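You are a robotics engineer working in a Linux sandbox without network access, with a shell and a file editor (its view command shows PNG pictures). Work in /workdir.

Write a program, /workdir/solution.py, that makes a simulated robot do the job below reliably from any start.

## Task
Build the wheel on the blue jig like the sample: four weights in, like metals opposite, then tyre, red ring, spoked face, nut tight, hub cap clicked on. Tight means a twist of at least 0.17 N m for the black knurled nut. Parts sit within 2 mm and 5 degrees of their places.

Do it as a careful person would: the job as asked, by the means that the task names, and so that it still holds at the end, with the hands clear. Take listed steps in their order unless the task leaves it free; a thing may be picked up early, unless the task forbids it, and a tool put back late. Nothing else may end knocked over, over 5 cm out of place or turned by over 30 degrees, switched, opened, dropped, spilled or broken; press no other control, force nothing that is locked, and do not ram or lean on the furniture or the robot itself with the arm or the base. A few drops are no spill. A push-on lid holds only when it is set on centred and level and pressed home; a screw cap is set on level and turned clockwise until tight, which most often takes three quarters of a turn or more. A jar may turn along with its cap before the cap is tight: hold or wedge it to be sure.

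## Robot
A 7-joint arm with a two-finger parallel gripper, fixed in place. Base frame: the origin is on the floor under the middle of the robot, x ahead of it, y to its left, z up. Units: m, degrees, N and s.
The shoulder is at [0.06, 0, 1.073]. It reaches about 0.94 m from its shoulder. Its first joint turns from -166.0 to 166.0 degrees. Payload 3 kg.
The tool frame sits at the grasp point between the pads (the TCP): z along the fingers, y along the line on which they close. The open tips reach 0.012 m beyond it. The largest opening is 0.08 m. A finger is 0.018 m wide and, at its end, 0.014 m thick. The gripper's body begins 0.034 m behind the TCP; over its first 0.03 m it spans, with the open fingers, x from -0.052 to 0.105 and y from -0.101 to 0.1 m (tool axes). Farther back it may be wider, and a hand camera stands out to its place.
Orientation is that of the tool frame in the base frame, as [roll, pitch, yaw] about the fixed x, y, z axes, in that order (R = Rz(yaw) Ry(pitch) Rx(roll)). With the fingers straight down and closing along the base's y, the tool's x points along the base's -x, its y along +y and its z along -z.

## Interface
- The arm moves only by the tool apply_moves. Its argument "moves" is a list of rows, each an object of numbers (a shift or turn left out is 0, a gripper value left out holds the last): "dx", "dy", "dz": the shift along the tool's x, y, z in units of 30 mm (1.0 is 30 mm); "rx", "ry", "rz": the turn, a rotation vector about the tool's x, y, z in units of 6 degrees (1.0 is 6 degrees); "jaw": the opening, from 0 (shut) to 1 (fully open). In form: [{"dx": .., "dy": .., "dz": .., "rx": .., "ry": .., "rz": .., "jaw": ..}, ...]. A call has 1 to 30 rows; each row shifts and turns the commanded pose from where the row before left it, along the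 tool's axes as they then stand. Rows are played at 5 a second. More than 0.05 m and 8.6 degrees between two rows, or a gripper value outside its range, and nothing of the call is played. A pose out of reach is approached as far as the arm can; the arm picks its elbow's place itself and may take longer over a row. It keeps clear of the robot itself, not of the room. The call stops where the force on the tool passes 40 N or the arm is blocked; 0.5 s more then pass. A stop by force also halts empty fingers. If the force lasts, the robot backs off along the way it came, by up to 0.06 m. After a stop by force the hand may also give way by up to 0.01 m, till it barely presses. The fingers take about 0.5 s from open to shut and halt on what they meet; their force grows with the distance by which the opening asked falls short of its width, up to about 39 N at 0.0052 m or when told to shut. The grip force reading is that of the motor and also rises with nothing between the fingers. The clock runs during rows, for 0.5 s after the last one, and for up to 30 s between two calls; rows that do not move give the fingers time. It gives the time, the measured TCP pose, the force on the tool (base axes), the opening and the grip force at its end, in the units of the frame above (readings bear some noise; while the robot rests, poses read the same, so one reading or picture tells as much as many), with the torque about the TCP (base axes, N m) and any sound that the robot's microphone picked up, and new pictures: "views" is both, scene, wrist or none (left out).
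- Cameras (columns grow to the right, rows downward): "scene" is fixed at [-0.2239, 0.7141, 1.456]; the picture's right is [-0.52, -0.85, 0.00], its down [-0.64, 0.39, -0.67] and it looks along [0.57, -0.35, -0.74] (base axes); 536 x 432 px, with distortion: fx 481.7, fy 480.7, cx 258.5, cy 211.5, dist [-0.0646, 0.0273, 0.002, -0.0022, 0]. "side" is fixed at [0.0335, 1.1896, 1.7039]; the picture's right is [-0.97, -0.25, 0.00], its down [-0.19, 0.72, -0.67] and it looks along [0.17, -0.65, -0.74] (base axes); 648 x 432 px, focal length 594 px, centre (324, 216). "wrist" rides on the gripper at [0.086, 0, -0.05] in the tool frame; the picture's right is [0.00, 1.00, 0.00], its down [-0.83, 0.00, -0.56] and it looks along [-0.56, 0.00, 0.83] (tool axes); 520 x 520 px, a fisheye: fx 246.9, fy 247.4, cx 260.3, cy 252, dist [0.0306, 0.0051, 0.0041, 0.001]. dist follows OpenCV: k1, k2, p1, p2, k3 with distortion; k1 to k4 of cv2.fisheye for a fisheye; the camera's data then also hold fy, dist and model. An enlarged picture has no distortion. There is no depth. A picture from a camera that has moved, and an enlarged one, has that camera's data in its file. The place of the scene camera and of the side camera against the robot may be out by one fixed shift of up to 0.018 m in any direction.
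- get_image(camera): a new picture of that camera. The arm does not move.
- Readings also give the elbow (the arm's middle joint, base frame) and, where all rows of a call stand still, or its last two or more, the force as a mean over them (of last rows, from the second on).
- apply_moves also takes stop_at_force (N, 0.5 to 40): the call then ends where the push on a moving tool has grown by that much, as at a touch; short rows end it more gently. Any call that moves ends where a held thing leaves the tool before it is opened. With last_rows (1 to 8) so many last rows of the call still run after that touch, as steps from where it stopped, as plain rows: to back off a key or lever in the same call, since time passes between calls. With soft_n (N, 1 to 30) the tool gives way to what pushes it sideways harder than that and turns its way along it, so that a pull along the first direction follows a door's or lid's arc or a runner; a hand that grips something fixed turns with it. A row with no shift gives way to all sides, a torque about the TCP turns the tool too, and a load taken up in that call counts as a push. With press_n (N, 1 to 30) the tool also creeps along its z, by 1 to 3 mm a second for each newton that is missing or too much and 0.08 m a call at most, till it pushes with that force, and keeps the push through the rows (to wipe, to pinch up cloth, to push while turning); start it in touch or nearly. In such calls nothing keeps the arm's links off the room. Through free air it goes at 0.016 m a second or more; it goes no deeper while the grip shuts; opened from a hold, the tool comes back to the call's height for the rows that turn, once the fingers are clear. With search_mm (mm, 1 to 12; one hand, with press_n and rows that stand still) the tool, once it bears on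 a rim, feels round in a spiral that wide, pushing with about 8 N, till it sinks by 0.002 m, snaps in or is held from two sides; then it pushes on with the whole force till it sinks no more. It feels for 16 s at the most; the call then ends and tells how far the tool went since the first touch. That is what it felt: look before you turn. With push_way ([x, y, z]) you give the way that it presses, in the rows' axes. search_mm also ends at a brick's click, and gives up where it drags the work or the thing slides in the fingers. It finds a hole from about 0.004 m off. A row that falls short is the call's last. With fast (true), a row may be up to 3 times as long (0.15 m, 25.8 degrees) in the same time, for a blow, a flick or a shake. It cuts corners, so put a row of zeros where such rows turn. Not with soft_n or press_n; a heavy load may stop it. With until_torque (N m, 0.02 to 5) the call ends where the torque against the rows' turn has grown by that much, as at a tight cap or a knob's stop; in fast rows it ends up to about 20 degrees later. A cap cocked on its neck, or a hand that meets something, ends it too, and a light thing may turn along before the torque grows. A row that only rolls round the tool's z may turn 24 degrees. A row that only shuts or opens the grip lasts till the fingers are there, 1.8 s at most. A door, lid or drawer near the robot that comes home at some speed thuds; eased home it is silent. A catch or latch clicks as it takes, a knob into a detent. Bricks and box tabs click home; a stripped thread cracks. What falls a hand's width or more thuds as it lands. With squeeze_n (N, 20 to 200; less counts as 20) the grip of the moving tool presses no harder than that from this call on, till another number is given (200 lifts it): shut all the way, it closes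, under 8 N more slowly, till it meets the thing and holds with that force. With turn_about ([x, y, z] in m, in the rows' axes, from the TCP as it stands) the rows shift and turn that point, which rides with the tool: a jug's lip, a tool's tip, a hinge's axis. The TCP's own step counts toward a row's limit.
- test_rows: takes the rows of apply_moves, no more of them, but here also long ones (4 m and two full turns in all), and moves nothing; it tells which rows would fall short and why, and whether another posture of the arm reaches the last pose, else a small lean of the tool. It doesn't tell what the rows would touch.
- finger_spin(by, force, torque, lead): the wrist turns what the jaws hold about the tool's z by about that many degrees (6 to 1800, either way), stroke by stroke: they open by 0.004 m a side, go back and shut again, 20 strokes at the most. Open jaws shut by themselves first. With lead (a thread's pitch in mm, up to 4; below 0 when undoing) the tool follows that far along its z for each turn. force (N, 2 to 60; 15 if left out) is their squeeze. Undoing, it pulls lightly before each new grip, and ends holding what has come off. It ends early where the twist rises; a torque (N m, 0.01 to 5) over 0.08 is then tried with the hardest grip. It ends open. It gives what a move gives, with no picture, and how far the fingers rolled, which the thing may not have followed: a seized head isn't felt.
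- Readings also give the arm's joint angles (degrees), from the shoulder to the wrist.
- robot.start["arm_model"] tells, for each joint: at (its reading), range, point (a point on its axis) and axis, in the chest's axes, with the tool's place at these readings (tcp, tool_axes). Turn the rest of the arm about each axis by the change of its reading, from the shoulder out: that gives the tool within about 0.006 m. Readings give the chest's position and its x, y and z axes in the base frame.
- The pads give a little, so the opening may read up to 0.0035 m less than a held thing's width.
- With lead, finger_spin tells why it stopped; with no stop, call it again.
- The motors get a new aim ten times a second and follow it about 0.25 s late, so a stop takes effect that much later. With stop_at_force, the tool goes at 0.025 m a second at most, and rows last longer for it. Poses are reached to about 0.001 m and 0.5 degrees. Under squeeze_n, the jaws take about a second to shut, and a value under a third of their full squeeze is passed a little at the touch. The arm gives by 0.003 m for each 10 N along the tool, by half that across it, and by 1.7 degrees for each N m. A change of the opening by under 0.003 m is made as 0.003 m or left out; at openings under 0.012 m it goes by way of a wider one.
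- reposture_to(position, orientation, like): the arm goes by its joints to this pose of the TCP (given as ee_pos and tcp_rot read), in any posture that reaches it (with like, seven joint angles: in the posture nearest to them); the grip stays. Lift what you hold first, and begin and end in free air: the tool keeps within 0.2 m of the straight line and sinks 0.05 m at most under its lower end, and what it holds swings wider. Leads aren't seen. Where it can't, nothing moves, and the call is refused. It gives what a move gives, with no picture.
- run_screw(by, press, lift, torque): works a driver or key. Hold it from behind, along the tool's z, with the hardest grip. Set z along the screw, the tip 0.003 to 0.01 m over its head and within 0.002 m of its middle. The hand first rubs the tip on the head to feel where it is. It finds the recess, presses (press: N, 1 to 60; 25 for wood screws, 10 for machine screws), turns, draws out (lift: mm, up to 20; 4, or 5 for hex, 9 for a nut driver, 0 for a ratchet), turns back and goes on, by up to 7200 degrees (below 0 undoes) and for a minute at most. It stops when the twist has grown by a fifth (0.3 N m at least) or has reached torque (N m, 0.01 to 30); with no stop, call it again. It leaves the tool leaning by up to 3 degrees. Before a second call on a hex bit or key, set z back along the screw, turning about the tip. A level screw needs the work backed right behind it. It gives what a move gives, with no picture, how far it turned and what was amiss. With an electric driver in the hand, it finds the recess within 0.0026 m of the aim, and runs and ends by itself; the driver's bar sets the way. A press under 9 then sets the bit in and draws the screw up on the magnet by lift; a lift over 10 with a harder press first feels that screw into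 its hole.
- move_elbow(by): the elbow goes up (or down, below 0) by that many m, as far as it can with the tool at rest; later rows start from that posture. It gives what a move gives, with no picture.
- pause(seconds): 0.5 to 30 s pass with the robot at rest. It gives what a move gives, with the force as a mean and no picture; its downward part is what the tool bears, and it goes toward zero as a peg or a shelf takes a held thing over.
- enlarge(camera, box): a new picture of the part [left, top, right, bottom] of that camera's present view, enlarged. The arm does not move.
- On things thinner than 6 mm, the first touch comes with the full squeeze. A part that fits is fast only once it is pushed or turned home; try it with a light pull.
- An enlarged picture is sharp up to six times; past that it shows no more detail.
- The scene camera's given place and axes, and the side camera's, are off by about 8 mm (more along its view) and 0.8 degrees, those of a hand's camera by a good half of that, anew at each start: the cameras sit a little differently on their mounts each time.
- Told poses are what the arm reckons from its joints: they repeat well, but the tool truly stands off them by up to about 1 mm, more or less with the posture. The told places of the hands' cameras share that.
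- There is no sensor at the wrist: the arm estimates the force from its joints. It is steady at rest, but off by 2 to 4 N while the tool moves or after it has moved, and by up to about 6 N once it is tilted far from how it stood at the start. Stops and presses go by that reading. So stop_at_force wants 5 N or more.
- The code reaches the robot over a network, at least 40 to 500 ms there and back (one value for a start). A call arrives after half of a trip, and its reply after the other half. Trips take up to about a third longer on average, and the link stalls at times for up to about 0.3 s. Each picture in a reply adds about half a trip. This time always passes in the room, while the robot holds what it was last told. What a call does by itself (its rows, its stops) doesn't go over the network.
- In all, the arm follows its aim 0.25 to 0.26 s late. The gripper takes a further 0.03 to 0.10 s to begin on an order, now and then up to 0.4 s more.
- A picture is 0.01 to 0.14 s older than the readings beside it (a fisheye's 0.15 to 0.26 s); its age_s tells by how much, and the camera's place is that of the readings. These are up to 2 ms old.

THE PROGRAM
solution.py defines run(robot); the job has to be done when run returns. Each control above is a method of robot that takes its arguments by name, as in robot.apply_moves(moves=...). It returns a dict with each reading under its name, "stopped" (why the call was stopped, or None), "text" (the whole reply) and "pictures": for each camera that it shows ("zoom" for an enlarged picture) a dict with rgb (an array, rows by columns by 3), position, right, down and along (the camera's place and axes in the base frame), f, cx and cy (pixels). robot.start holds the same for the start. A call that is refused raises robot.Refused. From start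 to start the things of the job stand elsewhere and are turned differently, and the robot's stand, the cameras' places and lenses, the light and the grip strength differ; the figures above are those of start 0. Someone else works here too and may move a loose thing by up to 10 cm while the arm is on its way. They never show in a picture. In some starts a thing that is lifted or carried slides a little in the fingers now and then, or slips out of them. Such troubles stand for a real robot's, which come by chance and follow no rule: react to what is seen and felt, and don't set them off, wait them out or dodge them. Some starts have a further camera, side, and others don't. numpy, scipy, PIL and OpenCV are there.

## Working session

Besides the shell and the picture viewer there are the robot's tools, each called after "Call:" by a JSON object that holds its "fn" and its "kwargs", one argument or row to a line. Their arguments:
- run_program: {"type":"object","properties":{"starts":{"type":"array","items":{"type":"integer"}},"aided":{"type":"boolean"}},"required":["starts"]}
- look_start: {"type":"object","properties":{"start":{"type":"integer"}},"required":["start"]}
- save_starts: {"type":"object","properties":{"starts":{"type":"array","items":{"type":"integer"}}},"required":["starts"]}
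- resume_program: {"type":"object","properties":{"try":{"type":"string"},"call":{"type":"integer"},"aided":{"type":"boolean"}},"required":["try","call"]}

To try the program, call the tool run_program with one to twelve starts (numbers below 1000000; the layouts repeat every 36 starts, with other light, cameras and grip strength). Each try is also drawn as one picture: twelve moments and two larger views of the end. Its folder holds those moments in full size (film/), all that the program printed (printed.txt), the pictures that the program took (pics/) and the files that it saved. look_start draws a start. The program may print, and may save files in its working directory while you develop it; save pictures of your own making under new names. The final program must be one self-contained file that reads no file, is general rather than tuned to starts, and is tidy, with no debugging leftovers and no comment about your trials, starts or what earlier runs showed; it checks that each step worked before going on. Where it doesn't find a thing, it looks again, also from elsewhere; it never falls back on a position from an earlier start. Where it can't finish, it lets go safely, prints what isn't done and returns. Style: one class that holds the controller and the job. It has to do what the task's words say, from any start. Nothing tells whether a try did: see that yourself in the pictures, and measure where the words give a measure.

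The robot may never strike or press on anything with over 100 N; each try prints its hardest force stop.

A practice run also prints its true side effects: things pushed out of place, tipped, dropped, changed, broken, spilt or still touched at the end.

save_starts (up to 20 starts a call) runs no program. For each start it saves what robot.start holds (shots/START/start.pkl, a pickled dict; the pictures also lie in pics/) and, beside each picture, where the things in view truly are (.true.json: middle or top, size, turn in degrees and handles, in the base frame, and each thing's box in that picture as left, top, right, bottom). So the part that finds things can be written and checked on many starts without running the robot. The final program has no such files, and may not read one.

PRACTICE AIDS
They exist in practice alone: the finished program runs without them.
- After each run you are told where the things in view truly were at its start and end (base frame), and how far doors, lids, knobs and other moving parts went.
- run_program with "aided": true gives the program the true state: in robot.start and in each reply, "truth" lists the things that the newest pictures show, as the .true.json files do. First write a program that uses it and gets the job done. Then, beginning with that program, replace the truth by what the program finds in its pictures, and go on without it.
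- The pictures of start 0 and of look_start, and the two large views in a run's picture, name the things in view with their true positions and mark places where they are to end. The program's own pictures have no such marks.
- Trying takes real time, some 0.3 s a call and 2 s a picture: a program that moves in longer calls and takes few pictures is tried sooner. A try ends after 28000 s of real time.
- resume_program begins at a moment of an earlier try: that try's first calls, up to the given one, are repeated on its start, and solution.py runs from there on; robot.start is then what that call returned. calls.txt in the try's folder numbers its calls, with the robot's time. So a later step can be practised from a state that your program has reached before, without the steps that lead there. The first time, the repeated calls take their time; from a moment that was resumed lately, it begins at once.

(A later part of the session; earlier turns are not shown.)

```bash
cd /workdir && cat src/c_map.py src/d_plan.py
```

```text
# ---------------------------------------------------------------- the bench from above

WOOD, DARK, GREY, RED, GOLD, DULL, SEEN = range(7)
LEVELS = np.array([9, 16, 24, 34, 46, 60, 80, 110, 160]) * MM
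MAP_CELL = 3 * MM

# How each part looks from above: heights to look at, and bands (inner and outer radius, colour).
LOOKS = {
    "tyre": ((36,), [(28, 41, DARK), (0, 22, DULL), (54, 62, WOOD)]),
    "ring": ((8,), [(22.5, 27.5, RED), (0, 16, DULL), (33, 38, WOOD)]),
    "face": ((9,), [(20, 24, GREY), (6, 9, GREY), (30, 35, WOOD)]),
    "nut": ((10,), [(5, 11, DARK), (17, 21, WOOD)]),
    "cap": ((11,), [(0, 8.5, GOLD), (16, 20, WOOD)]),
    "brass": ((27, 9), [(0, 4, GOLD), (15, 19, WOOD)]),
    "steel": ((27, 9), [(0, 4, GREY), (15, 19, WOOD)]),
}


def ramp(x, zero, one):
    return np.clip((x - zero) / (one - zero), 0.0, 1.0)


def tints(rgb, blur, usable=True):
    """How red, blue and light each pixel is, on a log scale that is balanced on the bench's wood."""
    logs = np.log(cv2.GaussianBlur(np.float32(rgb), (0, 0), blur) + 4)
    red, blue, light = logs[..., 0] - logs[..., 1], logs[..., 2] - logs[..., 1], logs[..., 1]
    brown = usable & (red > 0.15) & (blue < -0.15)
    if brown.sum() < 2000:
        return red, blue, light - 4.5
    return red - np.median(red[brown]) + 0.28, blue - np.median(blue[brown]) - 0.33, light - np.median(light[brown])


def shine_of(view, metal):
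    """For each pixel: how far it looks like an upward face of that metal. Upright faces mirror the bench."""
    red, blue, light = tints(view.picture["rgb"], 1.5)
    if metal == "brass":
        return np.float32(ramp(blue, -0.45, -0.65) * ramp(red, 0.55, 0.45))
    return np.float32(ramp(blue, -0.24, -0.12) * ramp(blue, 0.4, 0.25) * ramp(red, 0.22, 0.14) * ramp(light, -1.2, -0.8))


def lying_blob(view, shine, place, reach):
    """The pose of a lying weight within `reach` mm whose upper side best fills a shining patch, and how well."""
    centre, shine = place + 9 * MM * UP, shine[::4, ::4]
    pixel, scale = project(view, centre) / 4, view.picture["f"] * MM / 4 / np.linalg.norm(centre - view.at)
    rows, columns = np.indices(shine.shape)
    half, fits = int(19 * scale), []
    for spin in range(0, 180, 5):
        normals = np.array([turn(angle * heading(spin)) @ UP for angle in range(-90, 91, 6)])
        sight = unit(view.at - centre)
        bright = normals[(normals @ sight > 0) & (2 * normals @ sight * normals[:, 2] > sight[2] - 0.2)]
        corners = np.concatenate([place + 6 * MM * (UP + bright) + end * MM * heading(spin) for end in (-12.5, 12.5)])
        outline = cv2.convexHull(np.float32(project(view, corners) / 4 - pixel + half))
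        inside = cv2.fillConvexPoly(np.zeros((2 * half + 1,) * 2, np.float32), np.int32(outline * 16), 1, shift=4)
        band = cv2.dilate(inside, np.ones((int(3 * scale) * 2 + 1,) * 2)) - inside
        scores = cv2.filter2D(shine, -1, inside / inside.sum() - 1.5 * band / band.sum())
        scores[np.hypot(columns - pixel[0], rows - pixel[1]) > reach * scale] = -1
        fits.append((float(scores.max()), spin, *np.unravel_index(scores.argmax(), scores.shape)))
    fill, spin, row, column = max(fits)
    ray = view.axes @ np.array([4 * column - view.picture["cx"], 4 * row - view.picture["cy"], view.picture["f"]])
    return compose(upright(view.at + ray / ray[2] * (centre - view.at)[2] - 9 * MM * UP, spin), LYING), fill


def fit_loose(view, key, place, reach, is_screen):
    """The pose of a loose part within `reach` mm of a place, and how well it fits the picture."""
    group = [(KINDS[key].shape, HERE)]
    guesses = [upright(place), upright(place + 4 * MM * UP)]
    pose, quality = fit_pose(view, group, guesses, (10, 10, 3, 1, 1, 0), reach, is_screen)
    if KINDS[key].shape is not WEIGHT:
        return pose, quality
    shine = shine_of(view, key)
    top = pose.at + WEIGHT.height * UP + 3 * MM * heading(np.arange(0, 360, 15))
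    quality *= ramp(sample(shine, project(view, top)[None]).mean(), 0.2, 0.6)
    if quality > 0.6:
        return pose, quality
    guess, fill = lying_blob(view, shine, place, reach + 8)
    lying, edges = fit_pose(view, group, [guess], (0.3, 1, 2, 3, 0.3, 0), 1, is_screen)
    return max((pose, quality), (lying, ramp(fill, 0.3, 0.6) * (0.3 + 0.6 * edges)), key=lambda fit: fit[1])


def colour_classes(view):
    """For each pixel of a wrist picture: how far it is wood, dark, grey, red, gold, dull and usable."""
    rows, columns = np.indices(view.picture["rgb"].shape[:2])
    usable = (rows < 322) & (np.hypot(rows - view.picture["cy"], columns - view.picture["cx"]) < 250)
    red, blue, light = tints(view.picture["rgb"], 0.6, usable)
    neutral = ramp(blue, -0.17, -0.08) * ramp(red, 0.2, 0.1) * ramp(blue, 0.35, 0.2)
    wood = ramp(np.abs(red - 0.27), 0.22, 0.15) * ramp(np.abs(blue + 0.33), 0.28, 0.2)
    dark = ramp(light, -0.3, -0.55) * ramp(blue, -0.26, -0.14)
    gold = ramp(blue - 0.25 * light, -0.55, -0.7) * ramp(red, 0.45, 0.35)
    hole = ramp(cv2.morphologyEx(light, cv2.MORPH_BLACKHAT, np.ones((19, 19))), 0.5, 0.7)
    classes = wood * (1 - hole), dark, neutral * ramp(light, -0.45, -0.2), ramp(red, 0.6, 0.85), gold
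    dull = np.maximum(wood, ramp(light, -0.3, -0.55))
    return np.float32(np.stack([*classes, dull, np.ones_like(dull)], -1) * usable[..., None])


def grid_under(views, cell, margin):
    places = np.array([view.at[:2] for view in views])
    xs, ys = (np.arange(low - margin, high + margin, cell) for low, high in zip(places.min(0), places.max(0)))
    return np.stack(np.meshgrid(xs, ys, [BENCH]), -1)[:, :, 0]


def mosaic(views, colours, grid, height, sharpness):
    """The colour classes on a level plane, steep and near views counting the most."""
    total = np.zeros(grid.shape[:2] + (SEEN + 1,), np.float32)
    for view, classes in zip(views, colours):
        near = np.ix_(np.abs(grid[:, 0, 1] - view.at[1]) < 0.3, np.abs(grid[0, :, 0] - view.at[0]) < 0.3)
        points = grid[near] + height * UP
        steep = unit(view.at - points)[..., 2:]
        total[near] += sample(classes, project(view, points)) * steep ** sharpness
    return total / (total[..., SEEN:] + 0.01 * 0.7 ** sharpness)


def candidates(views, kinds):
    """For each kind of part: (score, place) of the spots that look like it, the best first."""
    colours, cell, found = [colour_classes(view) for view in views], 1.25, {}
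    grid = grid_under(views, cell * MM, 0.2)
    for kind in kinds:
        heights, bands = LOOKS[kind]
        best = 0.0
        for height in heights:
            plane, score = mosaic(views, colours, grid, height * MM, 10), 1.0 if height == heights[0] else 0.85
            for inner, outer, colour in bands:
                radii = np.hypot(*np.indices((2 * int(outer / cell) + 1,) * 2) - int(outer / cell)) * cell
                band = np.float32((radii >= inner) & (radii <= outer))
                share = cv2.filter2D(plane[..., colour], -1, band / band.sum())
                score = score * (ramp(share, 0.15, 0.75) if colour == WOOD else share)
            best = np.maximum(best, cv2.GaussianBlur(np.float32(score), (0, 0), 1.0))
        peaks = (best > 0.12) & (best == cv2.dilate(best, np.ones((29, 29)))) & (apart(grid, SHOULDER) < 0.93)
        found[kind] = sorted(zip(best[peaks], grid[peaks]), key=lambda entry: -entry[0])
    return found


def bench_map(views, known):
    """Where the bench is, and how high things on it may stand: what no view sees wood through.

    The (place, radius) discs of known things are left out.
    """
    colours = [colour_classes(view) for view in views]
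    grid = grid_under(views, MAP_CELL, 0.25)
    ground = mosaic(views, colours, grid, 0.0, 6)
    wood = cv2.morphologyEx(np.uint8(ground[..., WOOD] > 0.6), cv2.MORPH_OPEN, np.ones((5, 5)))
    labels = cv2.connectedComponents(wood)[1]
    largest = np.uint8(labels == 1 + np.bincount(labels.ravel(), minlength=2)[1:].argmax())
    bench = np.zeros_like(wood)
    if largest.any():
        cv2.fillConvexPoly(bench, cv2.convexHull(cv2.findNonZero(largest)), 1)
    bench = cv2.erode(bench & (ground[..., SEEN] > 0.9), np.ones((5, 5))) > 0
    standing = bench & (mosaic(views, colours, grid, LEVELS[0], 10)[..., WOOD] < 0.45)
    for place, radius in known:
        standing &= apart(grid, place) > radius
    heights = np.float32(standing * LEVELS[1])
    for level, above in zip(LEVELS[1:], LEVELS[2:]):
        standing &= mosaic(views, colours, grid, level, 2)[..., WOOD] < 0.15
        heights[standing] = above
    return SimpleNamespace(grid=grid, heights=heights, room=room_round(heights > 0),
                           elbow_room=room_round((heights > 0) | ~bench),
                           skyline=cv2.dilate(np.minimum(heights, 0.08), np.ones((9, 9))))


def bluest_spot(views):
    """The place within reach that the most views show as a blue patch, and how clearly."""
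    steps = np.arange(-1, 1, 4 * MM)
    grid = np.stack(np.meshgrid(steps + SHOULDER[0], steps, [BENCH + 8 * MM]), -1)[:, :, 0]
    votes = np.zeros(grid.shape[:2], np.float32)
    for view in views:
        red, green, blue = np.float32(sample(view.picture["rgb"], project(view, grid))).transpose(2, 0, 1)
        votes += (blue > 1.9 * red + 10) & (blue > 1.25 * green) & ((grid - view.at) @ view.axes[:, 2] > 0)
    votes = cv2.GaussianBlur(votes, (0, 0), 8) * (apart(grid, SHOULDER) < 0.92)
    best = np.unravel_index(votes.argmax(), votes.shape)
    return grid[best], float(votes[best])


def map_values(bench, layer, points):
    """A layer of the bench map under some points."""
    cells = np.int32(np.round((points[..., :2] - bench.grid[0, 0, :2]) / MAP_CELL))
    cells = np.clip(cells, 0, np.array(layer.shape[::-1]) - 1)
    return layer[cells[..., 1], cells[..., 0]]


def room_round(mask):
    """For each cell of the bench map, how far the nearest cell of the mask is."""
    return cv2.distanceTransform(np.uint8(~mask), cv2.DIST_L2, 5).clip(0, 1000) * MAP_CELL


# ---------------------------------------------------------------- the hand's shape and its grips

def finger_points(opening, play=0.0):
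    """Points on the fingers, in the tool's axes, taking in a further opening by `play`."""
    outline = list(product((-9, 9), np.linspace(0, 1, 6))) + list(product((-4.5, 0, 4.5), (0, 1)))
    rings = [(x, share, z) for z in (*range(12, -14, -2), -17, -22, -28) for x, share in outline]
    x, share, z = np.transpose(rings + list(product((-4.5, 0, 4.5), (0.33, 0.67), (12,))))
    y = opening / MM / 2 + share * (finger_thickness(z) + play / MM / 2)
    return MM * np.r_[np.c_[x, y, z], np.c_[x, -y, z]]


BODY = MM * np.array(
    [(x, y, z) for y in range(-100, 101, 10) for x, z in ((-18, -34), (0, -34), (18, -34), (-30, -50),
                                                          (30, -50), (-32, -90), (32, -90))]
    + [(x, y, z) for y in (-16, 0, 16) for x, z in ((-38, -45), (-52, -45), (-52, -70), (55, -65),
                                                    (75, -62), (88, -56), (99, -52), (105, -62))]
    + [(*(50 * heading(a)[:2]), z) for a in range(0, 360, 30) for z in (-110, -150)])


LEANS = (0, 10, 17, 24, 28, 32, 36, 40, -15, -24, -30, -35, -40)
BLOCKED = 1000.0


def lowest_edge(lean):
    """Where the finger tips' lowest edge lies from the TCP, with the hand at yaw 0."""
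    return hand_axes(0, lean) @ np.array([-9 * np.sign(lean), 0, 12]) * MM


def grips_on(kind):
    """Tool poses, in a standing part's own axes, that hold it; each with its cost."""
    shifts, raises = ((0, -2.5, 2.5, -4.5, 4.5), (0, 2.5, 5)) if kind.shape is WEIGHT else ((0,), (0,))
    grips = []
    for lean, shift, raised, side in product(LEANS, shifts, raises, {kind.side, -kind.side}):
        edge, slope = lowest_edge(lean) / MM, np.tan(np.radians(lean))
        pad_lost = raised + (max(-(edge[0] + shift) * slope, (edge[0] + shift) / slope) if lean else 0)
        if pad_lost < 6.2:
            grips.append((Pose(np.array([shift, side, kind.tip + raised - edge[2]]) * MM, hand_axes(0, lean)),
                          (lean / 12) ** 2 + max(-lean / 12, 0) + (shift / 4) ** 2 + (pad_lost / 3) ** 2))
    return grips


def grips_on_lying():
    """The same for a weight on its side; those that lean far can stand it up."""
    return [(compose(inverse(LYING), Pose(np.array([3 * MM, 0, 1.5 * MM - lowest_edge(lean)[2]]),
                                          hand_axes(yaw, lean))), 0.0)
            for yaw in (0, 180) for lean in (0, 20, 35, -26, -31, 45, 50)]


def all_round(places, step=6, postures=(HERE,)):
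    """The poses of a part in some postures at some places, turned all the way round in steps."""
    return stacked(compose(upright(place, spin), posture)
                   for place, spin, posture in product(np.atleast_2d(places), range(0, 360, step), postures))


def middle(part):
    return part.pose.at + part.pose.axes[:, 2] * part.kind.shape.height / 2


def posts_of(shape, pose):
    """Upright cylinders (x, y, radius, top) that take in a part."""
    if tilt(pose) > 45:
        return [(*(pose.at + pose.axes[:, 2] * along * MM)[:2], 7 * MM, pose.at[2] + 6 * MM) for along in (4, 13, 22)]
    steps = {BARREL.height: [(58, -6), (37, 6), (29, 10), (24, 29), (7, 45), (4, 66)],
             TYRE.height: [(48, 36)], NUT.height: [(12.3, 10), (7, 13.5)]}
    return [(*pose.at[:2], r * MM, pose.at[2] + z * MM)
            for r, z in steps.get(shape.height, [(shape.radius / MM, shape.height / MM)])]


def clearance(points, posts):
    """For each row of points: how far it stays from all posts, as far as that is under a centimetre."""
    gaps = np.full(len(points), 0.01)
    low, high = points.min((0, 1)) - 0.01, points.max((0, 1)) + 0.01
    for x, y, radius, top in posts:
        if top > low[2] and low[0] - radius < x < high[0] + radius and low[1] - radius < y < high[1] + radius:
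            beside = np.hypot(points[..., 0] - x, points[..., 1] - y) - radius
            gaps = np.minimum(gaps, np.maximum(beside, points[..., 2] - top).min(1))
    return gaps


def can_reach(tools):
    fingers = tools.axes[..., 2]
    outward = np.degrees(np.arctan2((fingers * heading(bearing(tools.at))).sum(-1), -fingers[..., 2]))
    return ((spare_reach(tools) > 0) & (np.abs(swing(tools) - 225) < 153)
            & (outward < np.minimum(46, 80 * apart(tools.at, SHOULDER) - 12)))
```

```bash
cd /workdir && sed -n 1,300p src/e_job.py
```

```text
class WheelBuilder:
    """Drives the robot through the job. A step that goes wrong raises RuntimeError."""

    def __init__(self, robot):
        self.robot, self.reading = robot, robot.start
        self.lens = robot.start["pictures"]["wrist"]
        self.camera_on_tool = compose(inverse(self.tool), Pose(*view_of(self.lens)[1:]))
        self.mount = np.zeros(6)
        self.wheel = self.bench = None
        self.stack = [(BARREL, HERE)]
        self.parts = [SimpleNamespace(key=key, kind=KINDS[key], seat=upright(np.r_[x, y, KINDS[key].seat] * MM),
                                      pose=None, seen_at=None, proud=None, done=False) for key, x, y in ORDER]
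        self.bumps = []
        self.holding = self.grip = None

    # ------------------------------------------------------------ moving

    @property
    def tool(self):
        axes = Rotation.from_euler("xyz", self.reading["tcp_rot"], degrees=True).as_matrix()
        return Pose(np.array(self.reading["ee_pos"]), axes)

    def rows_through(self, poses, pace):
        rows, last = [], self.tool
        for pose in poses:
            shift, twist = pose.at - last.at, turn_between(last.axes, pose.axes)
            count = max(1, int(np.ceil(max(np.linalg.norm(shift) / 0.046, np.linalg.norm(twist) / 8.2) / pace)))
            for i in range(count):
                step = np.r_[shift @ last.axes @ turn(twist * i / count) / 0.03, twist / 6] / count
                rows.append(dict(zip(("dx", "dy", "dz", "rx", "ry", "rz"), step.tolist())))
            last = pose
        return rows

    def play(self, poses, pace=1.0, rest=0, jaw=None, **options):
        """Moves the tool through some poses; tells whether the move ran to its end."""
        rows = self.rows_through(poses, pace) + [{} for _ in range(rest)]
        if jaw is not None:
            rows[0]["jaw"] = float(np.clip(jaw / 0.08, 0, 1))
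        if pace > 1:
            options["fast"] = True
        for first in range(0, len(rows), 30):
            self.reading = self.robot.apply_moves(moves=rows[first:first + 30], **options)
            if self.holding and self.reading["grip_width"] < (self.holding.kind.width - 5) * MM:
                lost, self.holding = self.holding, None
                lost.seen_at = self.tool.at
                raise RuntimeError(f"the {lost.kind.name} slipped out of the fingers")
            if self.reading["stopped"]:
                return False
        return True

    def set_jaw(self, opening):
        self.play([], rest=1, jaw=opening)

    def rise(self, by):
        self.play([lifted(self.tool, by)])

    def feel_to(self, goal, force=7.0, rest=0):
        """Moves slowly to a pose and stops at a touch; tells how far over it the tool ended."""
        self.play([goal], rest=rest, stop_at_force=force)
        return self.tool.at[2] - goal.at[2]

    def built(self):
        """The (shape, pose) of the barrel and of what is on it so far."""
        return [(shape, compose(self.wheel, place)) for shape, place in self.stack] if self.wheel else []

    def posts(self, but=None, more=()):
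        """All known things as upright cylinders: x, y, radius and top."""
        things = self.built() + list(more)
        things += [(part.kind.shape, part.pose) for part in self.parts if part.pose and part is not but]
        posts = [post for thing in things for post in posts_of(*thing)]
        return np.array(posts + [(0, 0, 2, BENCH)])

    def lift_needed(self, tool):
        """How far the tool has to rise for the hand and its load to pass over everything near."""
        points = np.r_[finger_points(self.reading["grip_width"])[::5], BODY]
        if self.holding:
            shape, place = self.holding.kind.shape, inverse(self.grip)
            points = np.r_[points, place.at + shape.radius * heading(np.arange(0, 360, 20)) @ place.axes.T]
        points, posts = tool.at + points @ tool.axes.T, self.posts()
        near = np.linalg.norm(points[:, None, :2] - posts[:, :2], axis=-1) < posts[:, 2] + 25 * MM
        tops = (near * posts[:, 3]).max(1)
        if self.bench:
            tops = np.maximum(tops, BENCH + map_values(self.bench, self.bench.skyline, points))
        return float((np.maximum(tops, BENCH + 20 * MM) - points[:, 2]).max() + 10 * MM)

    def route(self, goal, pace):
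        """Poses along an arc round the robot, within reach and over all things, to above the goal."""
        ends = []
        for pose in (self.tool, goal):
            _, lean = yaw_and_lean(pose.axes)
            ends.append(np.array([bearing(pose.at), apart(pose.at, SHOULDER), pose.at[2], swing(pose), lean]))
        change = np.abs(ends[1] - ends[0])
        length = max(apart(self.tool.at, goal.at) / 0.04, (change[0] + np.hypot(*change[3:])) / 8)
        count = int(length / pace) + 1
        poses = [self.tool]
        for share in np.arange(1, count) / count:
            angle, radius, z, swung, lean = ends[0] + share * (ends[1] - ends[0])
            poses.append(within_reach(Pose(polar(angle, radius, max(z, 0.8)), hand_axes(angle + swung, lean))))
        poses.append(goal)
        floors = np.array([pose.at[2] + self.lift_needed(pose) for pose in poses])
        floors = np.max([floors, np.r_[floors[1:], 0], np.r_[0, floors[:-1]]], 0)
        return [Pose(np.r_[pose.at[:2], max(pose.at[2], floor)], pose.axes) for pose, floor in zip(poses, floors)]

    def travel(self, goal, rest=2, **options):
        """Goes to a pose over the top of all things, and comes straight down on it."""
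        pace = 1.0 if self.holding else 2.0
        poses = self.route(goal, pace)
        if poses[0].at[2] > self.tool.at[2] + 3 * MM:
            self.play(poses[:1])
        lower = poses[-1].at[2] > goal.at[2] + 3 * MM
        arrived = self.play(poses[1:], pace, **({} if lower else dict(options, rest=rest)))
        if arrived and lower:
            arrived = self.play([goal], rest=rest, **options)
        if not arrived or np.linalg.norm(self.tool.at - goal.at) > 10 * MM:
            raise RuntimeError("the arm didn't get where it was sent")

    # ------------------------------------------------------------ looking

    def zoom(self, place, radius):
        """An enlarged wrist picture of all within a radius of a place."""
        camera = nudged(compose(self.tool, self.camera_on_tool), self.mount)
        half = np.clip(self.lens["f"] * radius / np.linalg.norm(place - camera.at), 35, 150)
        centre = np.clip(project(View(self.lens, *camera), place), half, len(self.lens["rgb"]) - 1 - half)
        box = [int(v) for v in np.r_[centre - half, centre + half]]
        return view_of(self.robot.enlarge(camera="wrist", box=box)["pictures"]["zoom"], self.mount)

    def screen(self, things=()):
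        """A test for points that lie in the fingers or in some (shape, pose) things."""
        tool, opening = self.tool, self.reading["grip_width"]
        return lambda points: np.any([is_finger(tool, opening, points)]
                                     + [is_inside(*thing, points) for thing in things], 0)

    def hover_over(self, place, aside=0.04, away=0.1, swung=360, lean=None, **options):
        """Brings a place into the wrist camera's view, `away` beyond the fingers."""
        if lean is None:
            lean = np.clip(150 * (apart(place, SHOULDER) - 0.6), 0, 35)
        axes = hand_axes(bearing(place) + swung, lean)
        goal = within_reach(Pose(place - axes @ np.array([aside, 0, away]), axes))
        self.travel(within_reach(Pose(goal.at + max(self.lift_needed(goal), 0) * UP, axes)), **options)

    def sweep(self, bearings):
        """Wide wrist pictures of the bench from high up, along some bearings from the robot."""
        pictures, radii = [], [0.47, 0.63, 0.79]
        for angle in bearings:
            for radius in radii:
                self.travel(Pose(polar(angle, radius, 0.99), hand_axes(angle, 15)), jaw=0.08, views="wrist")
                pictures.append(self.reading["pictures"]["wrist"])
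            radii.reverse()
        return pictures

    def views(self, pictures):
        return [view_of(picture, self.mount) for picture in pictures]

    def find_wheel(self):
        """Finds the barrel on its jig and measures the camera's mount on it; returns the pictures taken."""
        place, clear = bluest_spot(self.views(self.robot.start["pictures"].values()))
        ahead = bearing(place if clear > 0.03 else self.tool.at)
        pictures = []
        for offsets in ((30, 15, 0, -15, -30), (-45, -60, -75), (45, 60, 75)):
            pictures += self.sweep([ahead + offset for offset in offsets if abs(ahead + offset) < 150])
            place, clear = bluest_spot(self.views(pictures))
            if clear > 0.3 and self.calibrate(np.r_[place[:2], FOOT]):
                return pictures
        raise RuntimeError("the barrel on the blue jig wasn't found")

    def calibrate(self, foot):
        self.wheel, spins, reach, sightings = upright(foot), range(0, 90, 10), 30, []
        for swung, lean, aside, away in ((360, 35, 0, 0.085), (360, 10, 0, 0.075), (270, 0, 0, 0.075),
                                         (180, 0, 0, 0.075), (180, 0, -0.06, 0.16)):
            self.hover_over(foot + 34 * MM * UP, aside, away, swung, lean, rest=3)
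            view = self.zoom(foot + 34 * MM * UP, 0.05)
            guesses = [upright(foot + z * MM * UP, spin) for spin in spins for z in (0, -6, 6)]
            pose, quality = fit_pose(view, self.stack, guesses, (20, 20, 10, 2, 2, 10), reach, self.screen())
            if quality > 0.5:
                sightings.append((view, pose))
                foot, spins, reach = np.r_[pose.at[:2], FOOT], [azimuth(pose.axes[:, 0])], 15
        if len(sightings) < 4:
            return False
        self.mount, wheel, _ = fit_mount(sightings)
        self.wheel = upright(wheel.at, (azimuth(wheel.axes[:, 0]) + 60) % 90 - 60)
        return True

    def sight(self, part, place, reach):
        """The pose of a loose part near a place on the bench, or None if it isn't there."""
        shape = part.kind.shape
        view = self.zoom(place + shape.height / 2 * UP, max(shape.radius, 13 * MM) + (reach + 6) * MM)
        pose, quality = fit_loose(view, part.key, place, reach, self.screen())
        return settled(view, shape, pose) if quality > 0.36 else None

    def claim(self, part, spots):
        """Takes a close look at likely spots until the part is seen at one."""
        taken = [(middle(other), other.kind.shape.radius + 6 * MM) for other in self.parts if other.pose]
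        taken.append((self.wheel.at, 0.03))
        free = [place for score, place in spots if score > 0.25 and all(apart(place, at) > r for at, r in taken)]
        for place in free[:3]:
            self.hover_over(place + part.kind.shape.height * UP)
            part.pose = self.sight(part, place, 14)
            if part.pose:
                part.seen_at = part.pose.at
                return

    def claim_all(self, pictures):
        """Looks for all missing parts in some wide pictures; tells whether none is missing now."""
        missing = [part for part in self.parts if not part.pose and part.proud is None]
        spots = candidates(self.views(pictures), {part.key for part in missing})
        for part in sorted(missing, key=lambda part: -part.kind.shape.radius):
            self.claim(part, spots[part.key])
        return all(part.pose for part in missing)

    def search(self, near=None):
        """Looks for the missing parts: round a place first, then over more and more of the bench."""
        pictures = []
        if near is not None:
            for aside in (-6, 6):
                self.hover_over(polar(bearing(near) + aside, apart(near, SHOULDER), BENCH), 0.05, 0.17,
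                                jaw=0.08, views="wrist")
                pictures.append(self.reading["pictures"]["wrist"])
            if self.claim_all(pictures):
                return
        for offsets in ((-22, -7, 8, 23, 38), (53, 68, -37, -52)):
            pictures += self.sweep([bearing(self.wheel.at) + offset for offset in offsets])
            if self.claim_all(pictures):
                return

    def survey(self):
        pictures = self.find_wheel()
        if not self.claim_all(pictures):
            self.search()
        known = [(middle(part), part.kind.shape.radius + 12 * MM) for part in self.parts if part.pose]
        self.bench = bench_map(self.views(pictures), known + [(self.wheel.at, 0.06)])

    # ------------------------------------------------------------ planning

    def costs(self, tools, fingers, posts):
        """How awkward each tool pose is: endless if out of reach, over BLOCKED if the hand would touch something."""
        costs, reached = np.full(len(tools.at), np.inf), can_reach(tools)
        if not reached.any():
            return costs
        tools = pick(tools, reached)
        tips, body = (tools.at[:, None] + points @ tools.axes.transpose(0, 2, 1) for points in (fingers, BODY))
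        gap = np.minimum(clearance(tips, posts[:-1]), clearance(body, posts) - 2 * MM)
        lack = np.max([0.4 * MM - gap, BENCH + 0.5 * MM - tips[..., 2].min(1), MM - spare_reach(tools) / 2.5], 0)
        tips = tips[:, ::3]
        room = np.where(tips[..., 2] < BENCH + 16 * MM, map_values(self.bench, self.bench.room, tips), 1).min(1)
        tips_sunk, body_sunk = ((BENCH + map_values(self.bench, self.bench.heights, points) - points[..., 2]).max(1)
                                for points in (tips, body))
        bumped = sum((apart(tools.at, bump.at) < 0.02) & (tools.at[:, 2] < bump.at[2] + MM)
                     & ((tools.axes * bump.axes).sum((1, 2)) > 2.94) for bump in self.bumps)
        costs[reached] = (8 * ramp(gap, 6 * MM, 0) ** 2 + 8 * ramp(room, 16 * MM, 0) ** 2 + 15 * bumped
                          + 12 * ramp(tips_sunk, -3 * MM, 3 * MM) + 4 * ramp(body_sunk, -3 * MM, 20 * MM)
                          + 4 * ramp(spare_reach(tools), 15 * MM, 0) ** 2 + ((swing(tools) - 300) / 250) ** 2
                          + BLOCKED * (lack > 0) * (1 + lack / MM))
        return costs

    def best_pose(self, poses, grip, fingers, posts, like=None):
        """Of a part's possible poses, the one where a grip suits the arm best, and its cost.

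        A tipped part costs extra, and so does a hand that is turned away from the axes `like`.
        """
        tools, upness = compose(poses, grip), poses.axes[:, 2, 2]
        costs = self.costs(tools, fingers, posts) + 50 * np.abs(upness) * np.sqrt(np.abs(1 - upness ** 2))
        if like is not None:
            costs += 20 * np.linalg.norm(tools.axes - like, axis=(1, 2))
        return pick(poses, costs.argmin()), costs.min()

    def plan(self, part, goals, more=()):
        """The best grip that takes a part from where it is to one of some goal poses, or None."""
        if tilt(part.pose) > 45:
            grips = grips_on_lying()
            starts = stacked(compose(upright(middle(part) - 6 * MM * UP, azimuth(part.pose.axes[:, 2]) + end), LYING)
                             for end in (0, 180))
        else:
            grips, starts = grips_on(part.kind), all_round(part.pose.at)
        posts, best = self.posts(part, more), SimpleNamespace(cost=BLOCKED)
        wide, shut = (finger_points(part.kind.width * MM, play) for play in (9 * MM, 4 * MM))
        for grip, cost in sorted(grips, key=lambda entry: entry[1]):
            if cost < best.cost:
                start, taking = self.best_pose(starts, grip, wide, posts)
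                if cost + taking < best.cost:
                    goal, leaving = self.best_pose(goals, grip, shut, posts)
                    if cost + taking + leaving < best.cost:
                        best = SimpleNamespace(cost=cost + taking + leaving, grip=grip, start=start, goal=goal)
        return best if best.cost < BLOCKED else None

    def free_spots(self, near):
        """A few roomy places on the bench, in easy reach and clear of the wheel."""
        grid = self.bench.grid[::4, ::4].reshape(-1, 3)
        posts = self.posts()[:-1]
        room = (np.linalg.norm(grid[:, None, :2] - posts[:, :2], axis=-1) - posts[:, 2]).min(1)
        room = np.minimum(room, map_values(self.bench, self.bench.elbow_room, grid))
        merit = (np.minimum(room, 0.09) - 0.1 * apart(grid, near) - 0.1 * apart(grid, self.wheel.at)
                 - (apart(grid, self.wheel.at) < 0.17) - (np.abs(apart(grid, SHOULDER) - 0.63) > 0.14))
        spots = []
        while len(spots) < 4:
            spots.append(grid[merit.argmax()])
            merit[apart(grid, spots[-1]) < 0.06] -= 1
        return spots
```

```bash
cd /workdir && sed -n 300,600p src/e_job.py; cat src/z_dev.py src/z_run.py mk.sh lg.sh
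```

```text
    def on_wheel(self, part, height):
        """The place on the wheel for a part's underside, `height` mm over the barrel's foot."""
        return compose(self.wheel, upright(np.r_[part.seat.at[:2], height * MM])).at

    def wheel_goals(self, part):
        """The poses in which a part may be let go on the wheel; at arm's length a weight may go in tipped."""
        postures = [HERE]
        if part.kind.shape is WEIGHT and apart(self.wheel.at, SHOULDER) > 0.83:
            postures += [nudged(HERE, (0, 0, 2.5, *7 * heading(way))) for way in range(0, 360, 45)]
        return all_round(self.on_wheel(part, part.kind.release), 3, postures)

    # ------------------------------------------------------------ handling

    def take(self, part, goals):
        """Picks a part up with a grip that suits one of some goals; tells whether there is such a grip."""
        opening = (part.kind.width + 9) * MM
        for _ in range(4):
            plan = self.plan(part, goals)
            if not plan:
                return False
            grasp = compose(plan.start, plan.grip)
            self.travel(lifted(grasp, 45 * MM), jaw=opening)
            before = part.pose
            part.pose = self.sight(part, resting_place(part.kind.shape, before), 8)
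            if not part.pose:
                raise RuntimeError(f"the {part.kind.name} is no longer where it was")
            shift = resting_place(part.kind.shape, part.pose) - resting_place(part.kind.shape, before)
            if np.linalg.norm(shift) < 4 * MM and abs(part.pose.axes[:, 2] @ before.axes[:, 2]) > 0.995:
                break
        grasp = Pose(grasp.at + shift, grasp.axes)
        self.play([lifted(grasp, 35 * MM)])
        if self.feel_to(grasp) > 2 * MM:
            self.bumps.append(self.tool)
            raise RuntimeError(f"the hand met something beside the {part.kind.name}")
        self.set_jaw(0)
        start, part.pose = Pose(plan.start.at + shift, plan.start.axes), None
        if not -3.5 < self.reading["grip_width"] / MM - part.kind.width < 1.5:
            self.set_jaw(opening)
            raise RuntimeError(f"the fingers didn't close on the {part.kind.name}")
        self.holding, self.grip = part, compose(inverse(start), self.tool)
        self.grip.at[1] = plan.grip.at[1]
        return True

    def check_grip(self):
        """Measures how the held part really sits in the fingers."""
        shape, pose = self.holding.kind.shape, compose(self.tool, inverse(self.grip))
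        view = self.zoom(pose.at + pose.axes[:, 2] * shape.height / 2, max(shape.radius, 13 * MM) + 10 * MM)
        guesses = [nudged(pose, (0, 0, z, 0, tipped, 0)) for z in (0, -3) for tipped in (0, -6, 6, -12, 12)]
        pose, quality = fit_pose(view, [(shape, HERE)], guesses, (3, 0.7, 2, 1.5, 5, 0), 7, self.screen(self.built()))
        if quality > 0.35:
            self.grip = compose(inverse(pose), self.tool)

    def check_wheel(self):
        """Measures the wheel's place anew, past the held part: the barrel has some play on the jig."""
        view = self.zoom(self.wheel.at + 40 * MM * UP, 0.042)
        held = [(self.holding.kind.shape, compose(self.tool, inverse(self.grip)))]
        guesses = [nudged(self.wheel, (0, 0, 0, 0, 0, spin)) for spin in (0, -5, 5)]
        pose, quality = fit_pose(view, self.stack, guesses, (1, 1, 0.4, 0.1, 0.1, 4), 3, self.screen(held))
        if quality > 0.45:
            self.wheel = upright(pose.at, azimuth(pose.axes[:, 0]))

    def let_go(self, by=4):
        self.holding = None
        self.set_jaw(self.reading["grip_width"] + by * MM)

    def put_down(self, goals):
        """Sets the held part on the bench in one of some poses."""
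        part = self.holding
        for _ in range(2):
            goal, _ = self.best_pose(goals, self.grip, finger_points(part.kind.width * MM, 8 * MM), self.posts())
            tool = compose(goal, self.grip)
            self.travel(lifted(tool, 20 * MM))
            self.check_grip()
        tool = compose(goal, self.grip)
        self.feel_to(lifted(tool, -1 * MM), force=5)
        self.let_go(8)
        part.pose = goal if tilt(goal) > 45 else upright(goal.at)
        part.seen_at = goal.at
        self.rise(40 * MM)

    def bench_goals(self, near, postures):
        return all_round(self.free_spots(near), 15, postures)

    def set_aside(self, part):
        """Moves a part to a roomy place, standing it up if it lies on its side and the arm can do so there."""
        nearly_up = [nudged(HERE, (0, 0, 0.7, 0, tipped, 0)) for tipped in (-8, 8)]
        for postures in ([HERE],) if tilt(part.pose) < 45 else (nearly_up, [LYING]):
            goals = self.bench_goals(part.pose.at, postures)
            if self.take(part, goals):
                return self.put_down(goals)
        raise RuntimeError(f"the hand can't get at the {part.kind.name}")

    def find(self, part):
        if not part.pose:
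            self.search(part.seen_at)
        if not part.pose:
            raise RuntimeError(f"the {part.kind.name} wasn't found")

    def make_room(self, part):
        """Moves a part away in good time if the growing wheel would keep the hand from it."""
        self.find(part)
        later = [(other.kind.shape, compose(self.wheel, other.seat)) for other in self.parts
                 if other.kind.seat < part.kind.seat]
        if apart(part.pose.at, self.wheel.at) < 0.16 and not self.plan(part, self.wheel_goals(part), later):
            self.set_aside(part)

    def fetch(self, part):
        """Picks a part up so that it can be put on the wheel, moving it elsewhere first if need be."""
        self.find(part)
        for _ in range(4):
            if tilt(part.pose) < 45 and self.take(part, self.wheel_goals(part)):
                return
            self.set_aside(part)
        raise RuntimeError(f"no grip takes the {part.kind.name} to the wheel")

    # ------------------------------------------------------------ building

    def line_up(self, part):
        """Brings the held part just over its place; returns the tool's pose for letting it go."""
        kind, tool = part.kind, None
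        over = (max(kind.entry, 66 * (kind.shape is TYRE)) + 12 - kind.release) * MM
        fingers = finger_points(kind.width * MM, 4 * MM)
        for _ in range(5):
            goal, cost = self.best_pose(self.wheel_goals(part), self.grip, fingers, self.posts(), tool and tool.axes)
            if cost > 2.6 * BLOCKED:
                break
            before, tool = tool, compose(goal, self.grip)
            if before and np.linalg.norm(turn_between(before.axes, tool.axes)) < 4 and apart(before.at, tool.at) < 4 * MM:
                return tool
            self.travel(lifted(tool, over))
            self.check_grip()
            self.check_wheel()
        raise RuntimeError(f"the {kind.name} sits badly in the fingers")

    def insert(self, part):
        """Lowers the held part into its place, feeling for the way in where it catches."""
        kind = part.kind
        for _ in range(3):
            tool = self.line_up(part)
            self.play([lifted(tool, (kind.entry + 7 - kind.release) * MM)])
            self.feel_to(lifted(tool, (kind.entry + 2 - kind.release) * MM))
            if self.feel_to(tool) < 1.5 * MM:
                return
            self.play([], rest=10, press_n=8, search_mm=3, push_way=(-UP @ self.tool.axes).tolist())
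            if self.tool.at[2] - tool.at[2] < 1.5 * MM:
                return
        raise RuntimeError(f"the {kind.name} didn't go into its place")

    def press(self, height, opening, force):
        """Presses down with both finger tips, `opening` mm apart, on what ends `height` mm over the foot."""
        place, posts = self.wheel.at + (height + 4) * MM * UP, self.posts()
        choices = []
        for lean in (0, 10, 17, 24, 30, 36):
            grip = Pose(-lowest_edge(lean), hand_axes(0, lean))
            pose, cost = self.best_pose(all_round(place), grip, finger_points(opening * MM), posts)
            choices.append((cost + (lean / 12) ** 2, compose(pose, grip)))
        tool = min(choices, key=lambda choice: choice[0])[1]
        self.travel(lifted(tool, 22 * MM), rest=0, jaw=opening * MM)
        self.feel_to(lifted(tool, -(5 + 0.4 * force) * MM), force)
        self.rise(30 * MM)

    def longest_stroke(self, nut):
        """Tool poses for the longest clockwise stroke round the seated nut that the arm can make."""
        seats, strokes = all_round(self.on_wheel(nut, nut.kind.seat), STROKE_STEP), []
        for grip, cost in grips_on(nut.kind):
            tools = compose(seats, grip)
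            free = self.costs(tools, finger_points(NUT_OPENING), self.posts()) < BLOCKED
            for is_free, run in groupby(np.argsort(-swing(tools)), key=free.item):
                stroke = [pick(tools, index) for index in run][:36]
                if is_free and len(stroke) > 5:
                    strokes.append((np.log(len(stroke)) - cost / 12, stroke))
        if not strokes:
            raise RuntimeError("the hand can't turn the nut")
        return max(strokes, key=lambda entry: entry[0])[1]

    def twist(self, poses, pace):
        """Grips the nut, turns it through some poses and lets go; tells the twist that it took at the end."""
        if not self.play([self.tool, *poses], pace, jaw=0):
            raise RuntimeError("the hand was stopped while it turned the nut")
        if self.reading["grip_width"] < 20 * MM:
            raise RuntimeError("the nut isn't between the fingers")
        gripping = self.reading["torque"][2]
        self.set_jaw(NUT_OPENING)
        return gripping - self.reading["torque"][2]

    def screw_down(self, nut):
        """Turns the nut down the stud, stroke by stroke; tells whether it was felt to be tight."""
        stroke = self.longest_stroke(nut)
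        drops = THREAD_PITCH * STROKE_STEP / 360 * np.arange(len(stroke))
        # A hand that points straight down only rolls, and may do so fast.
        stride = 3 if abs(yaw_and_lean(stroke[0].axes)[1]) < 1 else 1
        self.travel(lifted(stroke[0], max(nut.proud, 0) * MM), jaw=NUT_OPENING)
        while nut.proud > -3.5 * THREAD_PITCH:
            poses = [lifted(tool, max(nut.proud - drop, 0) * MM) for tool, drop in zip(stroke, drops)]
            # The knurl makes the twist come and go, so it is felt at several angles.
            twists = [self.twist([pose], 1) for pose in poses[1:5]] if nut.proud < -0.4 * THREAD_PITCH else []
            self.twist(poses[:len(twists):-stride][::-1], stride)
            nut.proud -= drops[-1]
            if twists and max(twists) >= TIGHT and np.mean(twists) >= TIGHT / 2:
                return True
            self.play([lifted(tool, max(nut.proud, 0) * MM) for tool in stroke[:-1:stride][::-1]], stride)
        return False

    def pose_on_wheel(self, part):
        """Where a part that was put on the wheel is, from a look from above and one from the side."""
        shape, seat = part.kind.shape, compose(self.wheel, part.seat)
        guesses = [nudged(seat, (0, 0, z, 0, 0, 0)) for z in (0, 4, 9, 14)]
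        top, lines, feet = upright(shape.height * UP), 0, 0
        for swung, lean, aside in ((360, 30, 0.01), (270, 0, -0.02)):
            self.hover_over(self.wheel.at + 55 * MM * UP, aside, 0.08, swung, lean, jaw=0.08)
            view = self.zoom(compose(seat, top).at, max(shape.radius, 0.025) + 0.008)
            pose, quality = fit_pose(view, [(shape, HERE)], guesses, (3, 3, 2, 3, 3, 0), 4, self.screen(self.built()))
            if quality < 0.35:
                return None
            point = compose(pose, top).at
            across = np.eye(3) - np.outer(unit(point - view.at), unit(point - view.at))
            lines, feet = lines + across, feet + across @ point
        return compose(Pose(np.linalg.solve(lines, feet), pose.axes), inverse(top))

    def fit_part(self, part):
        """Puts a part on the wheel, or goes on with one that is there already, and checks how it sits."""
        kind = part.kind
        if part.proud is None:
            self.fetch(part)
            self.insert(part)
            if part.key == "cap":
                self.feel_to(lifted(self.tool, -14 * MM), 25)
            self.let_go()
            part.proud = kind.release - kind.seat
            self.rise(30 * MM)
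        elif part.key == "tyre":
            self.press(kind.seat + TYRE.height / MM, 62, 20)
        elif part.key == "cap":
            self.press(kind.seat + CAP.height / MM, 0, 28)
        holds = part.key != "nut" or self.screw_down(part)
        pose = self.pose_on_wheel(part)
        if not pose:
            part.proud = None
            raise RuntimeError(f"the {kind.name} isn't on the wheel")
        miss = (pose.at - compose(self.wheel, part.seat).at) / MM
        if np.abs(miss).max() > 1.8 or tilt(pose) > (8 if kind.shape.radius < 0.015 else 4):
            if part.key in ("tyre", "nut", "cap") and np.hypot(*miss[:2]) < 3:
                part.proud = miss[2]
            else:
                part.proud, part.pose = None, pose
            raise RuntimeError(f"the {kind.name} doesn't sit in its place")
        self.stack.append((kind.shape, part.seat))
        part.done = holds
        if not holds:
            print(f"The nut is down, but its twist wasn't felt to reach {TIGHT} N m.")

    def free_hand(self):
        """Leaves the hand empty and over all things."""
        if self.holding:
            part = self.holding
            standing = tilt(compose(self.tool, inverse(self.grip))) < 45
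            self.put_down(self.bench_goals(self.tool.at, [HERE if standing else LYING]))
        elif self.reading["grip_force"] > 5:
            self.let_go()
        self.rise(max(self.lift_needed(self.tool), 5 * MM))

    def persist(self, step, *what, tries=6):
        """Tries a step until it works."""
        for left in reversed(range(tries)):
            try:
                self.free_hand()
                return step(*what)
            except (RuntimeError, self.robot.Refused) as trouble:
                if not left:
                    raise
                print(f"Trying again: {trouble}")

    def build(self):
        try:
            self.persist(self.survey, tries=3)
            for part in self.parts:
                self.persist(self.make_room, part)
            for part in self.parts:
                self.persist(self.fit_part, part)
        except (RuntimeError, self.robot.Refused) as trouble:
            print(f"Giving up: {trouble}")
        try:
            self.persist(self.rise, 50 * MM)
        except (RuntimeError, self.robot.Refused) as trouble:
            print(f"The hand may not be clear: {trouble}")
        left = [part.kind.name for part in self.parts if not part.done]
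        print("Not done: " + ", ".join(left) if left else "The wheel is built.")


import functools, pickle, traceback, time
np.set_printoptions(precision=1, suppress=True, linewidth=200)
LOG = open('log.txt', 'w'); FITS = []; CUR = []
def log(*a):
    print(*a, file=LOG, flush=True)
_fit = fit_pose
def fit_pose(view, group, guesses, spread, reach, is_screen):
    pose, q = _fit(view, group, guesses, spread, reach, is_screen)
    b = CUR[0]; n = len(FITS); FITS.append(0)
    p, w = visible_edges(view, group, pose, is_screen)
    im = view.picture['rgb'][..., ::-1].copy()
    if len(p):
        px, nn = edge_pixels(view, pose, p, w); o, s = snap(slopes(view.picture['rgb'], 1.0), px, nn, 1.5)
        for u, oo, ss in zip(px, o, s):
            cv2.circle(im, tuple(np.int32(u * 16)), 16, (0, 255, 0) if ss > 0.4 and abs(oo) < 1.2 else (255, 0, 255), -1, cv2.LINE_AA, 4)
    cv2.imwrite(f'f{n:03d}.jpg', im, [cv2.IMWRITE_JPEG_QUALITY, 85])
    d = compose(inverse(guesses[0]), pose)
    log(f'      fit {n} q={q:.2f} n={len(p)} d', d.at / MM, turn_between(np.eye(3), d.axes))
    pic = dict(view.picture, rgb=cv2.imencode('.png', view.picture['rgb'])[1])
    pickle.dump(dict(pic=pic, cam=tuple(view[1:]), group=[(s.height, tuple(p)) for s, p in group], guesses=[tuple(g) for g in guesses], spread=spread, reach=reach,
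                     tool=tuple(b.tool), opening=b.reading['grip_width'], pose=tuple(pose), q=q), open(f'f{n:03d}.pkl', 'wb'))
    return pose, q
def brief(x):
    if isinstance(x, SimpleNamespace) and hasattr(x, 'key'): return x.key
    if isinstance(x, SimpleNamespace) and hasattr(x, 'grip'):
        t = compose(x.start, x.grip); g = compose(x.goal, x.grip)
        return f'cost {x.cost:.1f} lean {yaw_and_lean(t.axes)[1]:.0f} grip {x.grip.at / MM} swings {swing(t):.0f} {swing(g):.0f} tipped {tilt(x.goal):.0f}'
    if isinstance(x, Pose): return str(x.at / MM) if x.at.ndim == 1 else ""
    if isinstance(x, tuple): return ' '.join(brief(v) for v in x)
    if isinstance(x, (float, np.floating)): return f'{x:.4g}'
    if isinstance(x, (list, np.ndarray)): return ''
    return str(x)[:40]
def wrap(name, pre):
    f = getattr(WheelBuilder, name)
    @functools.wraps(f)
    def g(self, *a, **k):
        if pre: log(f"{self.reading['clock']:.0f}s c{self.robot.n} > {name}", brief(a))
        r = f(self, *a, **k)
        if not pre or r is not None: log(f'   {name}', '' if pre else brief(a), '->', brief(r))
        return r
    setattr(WheelBuilder, name, g)
for n in 'fit_part take set_aside put_down insert screw_down search press let_go'.split():
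    if hasattr(WheelBuilder, n): wrap(n, True)
for n in 'plan sight twist'.split(): wrap(n, False)
_pw = WheelBuilder.pose_on_wheel
def pw(self, part):
    pose = _pw(self, part)
    if pose: log('MISS', part.key, (pose.at - compose(self.wheel, part.seat).at) / MM, round(tilt(pose), 1))
    return pose
WheelBuilder.pose_on_wheel = pw
_ls = WheelBuilder.longest_stroke
def ls(self, nut):
    s = _ls(self, nut); log('stroke', len(s), 'lean', round(yaw_and_lean(s[0].axes)[1]), 'swings', round(swing(s[0])), round(swing(s[-1]))); return s
WheelBuilder.longest_stroke = ls
_sv = WheelBuilder.survey
def sv(self):
    _sv(self); log('wheel', self.wheel.at / MM, round(apart(self.wheel.at, SHOULDER), 3), round(azimuth(self.wheel.axes[:, 0])))
    pickle.dump(dict(bench=vars(self.bench), wheel=tuple(self.wheel), parts=[p.pose and tuple(p.pose) for p in self.parts]), open('survey.pkl', 'wb'))
WheelBuilder.survey = sv
_cg = WheelBuilder.check_grip
def cg(self):
    g = self.grip; _cg(self); d = compose(g, inverse(self.grip))
    if np.linalg.norm(d.at) > 1.5 * MM or tilt(d) > 3: log('   GRIP moved', d.at / MM, round(tilt(d), 1))
WheelBuilder.check_grip = cg
class Spy:
    def __init__(s, r): s.r = r; s.n = 0; s.start = r.start; s.Refused = r.Refused
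    def __getattr__(s, name):
        def call(**k):
            s.n += 1; r = getattr(s.r, name)(**k)
            if name != 'enlarge':
                heard = [l for l in r['text'].split('\n') if l.startswith(('heard', 'search', 'felt'))]
                opts = {a: b for a, b in k.items() if a in ('press_n', 'until_torque') or a == 'stop_at_force' and b > 7}
                if r['stopped'] or heard or opts or VERBOSE or max(np.abs(r['ft_force'])) > 8:
                    log(f"      c{s.n} {opts} at", np.array(r['ee_pos']) / MM, 'F', r['ft_force'], 'T', r['torque'], 'w', r['grip_width'], r['grip_force'], (r['stopped'] or '')[:110], heard or '', r['tcp_rot'] if VERBOSE or 'until_torque' in opts else '', r.get('heard', ''))
            return r
        return call
VERBOSE = False
_print = print
def print(*a, **k):
    _print(*a, **k)
    if 'file' not in k: log('PRINT', *a)
def run(robot):
    b = WheelBuilder(Spy(robot)); CUR.append(b)
    try: b.build()
    except Exception: traceback.print_exc(file=LOG); print(traceback.format_exc()[-400:])
    log('mount', b.mount, 'wheel', b.wheel and b.wheel.at / MM, 'cpu', time.process_time()); LOG.flush()


def run(robot):
    WheelBuilder(robot).build()
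#!/bin/sh
cat src/a_geo.py src/b_vis.py src/c_map.py src/d_plan.py src/e_job.py src/z_${1:-dev}.py > solution.py
python3 -m pyflakes solution.py 2>/dev/null; python3 -c "import ast;ast.parse(open('solution.py').read())"
#!/bin/sh
# condensed log
grep -v '^      fit\|^ \[.*\]$\|^ \.\.\.' runs/$1/log.txt | sed 's/\[\[[^]]*\]$//; s/^ \[.*\]\] //; s/stopped in row \([0-9]*\): the force on the tool changed.*/touch/' | cut -c1-${2:-170}
```

```bash
cd /workdir && sh lg.sh 021_start69 200 | head -40; echo ......; sh lg.sh 021_start62 150 | grep -n 'twist\|stroke\|MISS\|PRINT\|GRIP\|crack' | awk '{printf "%s | ", $0} END {print ""}' | sed 's/  */ /g' | cut -c1-3500
```

```text
   sight tyre  14 -> [439.  544.1 750. ]
   sight ring  14 -> [260.1 485.2 750. ]
   sight face  14 -> [267.5 609.8 750. ]
   sight nut  14 -> [559.8 726.7 750. ]
   sight cap  14 -> [358.2 519.9 750. ]
   sight brass  14 -> [323.7 682.  750. ]
   sight brass  14 -> [324.5 597.5 750. ]
   sight steel  14 -> [ 50.1 889.5 756. ]
   sight steel  14 -> [ 48.  890.4 756. ]
wheel [545.4 620.3 765.9] 0.788 0
   plan tyre 
 -> cost 8.4 lean 17 grip [  0.  -35.   39.1] swings 300 300 tipped 0
   plan nut 
 -> None
84s c52 > set_aside nut
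84s c52 > take nut 
   plan nut 
-> cost 18.6 lean 36 grip [ 0.   0.  17.2] swings 359 304 tipped 0
   sight nut  8 -> [559.6 727.1 750. ]
      c57 {} at [560.1 726.4 772. ] F [-0.6, 0.7, 1.2] T [0.05, -0.02, -0.05] w 0.0335 0.1 touch
PRINT Trying again: the hand met something beside the nut
   plan nut 
 -> None
92s c58 > set_aside nut
92s c58 > take nut 
   plan nut 
-> cost 33.5 lean 36 grip [ 0.   0.  17.2] swings 358 304 tipped 0
   sight nut  8 -> [559.4 726.8 750. ]
      c63 {} at [559.  726.7 772.2] F [-1.2, 0.0, 1.6] T [0.09, 0.04, -0.01] w 0.0335 0.1 touch
PRINT Trying again: the hand met something beside the nut
   plan nut 
 -> None
100s c64 > set_aside nut
100s c64 > take nut 
   plan nut 
-> cost 48.5 lean 36 grip [ 0.   0.  17.2] swings 358 304 tipped 0
   sight nut  8 -> [559.5 726.8 750. ]
      c69 {} at [559.8 727.6 771.6] F [-0.5, 0.3, -0.1] T [0.06, 0.0, -0.17] w 0.0335 0.0 touch
PRINT Trying again: the hand met something beside the nut
   plan nut 
......
31:MISS brass [ 0.2 -0.1 0.8] 0.7 | 39: GRIP moved [ 0.2 1.7 -0.2] 1.6 | 41:MISS brass [0.3 0.1 0.3] 0.0 | 50:MISS steel [-0.6 -0.5 0.6] 0.2 | 59:MISS steel [-0.4 0.5 -0.2] 0.8 | 67: GRIP moved [1.1 0.9 0.6] 0.6 | 69:MISS tyre [ 0.2 0.3 -0. ] 0.2 | 78:MISS ring [-0.4 -0.4 0.9] 1.8 | 87:MISS face [ 0.4 -0.1 1. ] 1.8 | 97:stroke 10 lean -24 swings 216 144 | 98: twist 1 -> -0.05 | 99: twist 1 -> 0.21 | 100: twist 1 -> 0.14 | 101: twist 1 -> -0.16 | 102: twist 1 -> -0.18 | 103: twist 1 -> 0.17 | 104: twist 1 -> -0.02 | 105: twist 1 -> 0.02 | 106: twist 1 -> -0.01 | 107: twist 1 -> 0.01 | 108: twist 1 -> -0.16 | 109: twist 1 -> -0.12 | 110: twist 1 -> -0.01 | 111: twist 1 -> -0.01 | 112: twist 1 -> 0.04 | 113: twist 1 -> 0 | 114: twist 1 -> 0.06 | 115: twist 1 -> -0.06 | 116: twist 1 -> 0.08 | 117: twist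 1 -> 0.08 | 118: twist 1 -> -0.01 | 119: twist 1 -> 0.02 | 120: twist 1 -> 0.06 | 121: twist 1 -> -0.12 | 122: twist 1 -> 0.01 | 123: twist 1 -> 0.15 | 124: twist 1 -> 0.13 | 125: twist 1 -> 0 | 126: twist 1 -> -0.01 | 127: twist 1 -> -0.06 | 128: twist 1 -> 0.19 | 129: twist 1 -> 0.23 | 130: twist 1 -> 0.39 | 131: twist 1 -> 0.21 | 132: twist 1 -> 0.29 | 133: twist 1 -> 0.04 | 134: twist 1 -> 0.21 | 136:MISS nut [ 0.3 0.6 -0.5] 0.4 | 146:MISS cap [ 0.7 -0.3 -1. ] 0.2 | 147:PRINT The wheel is built. | 
```

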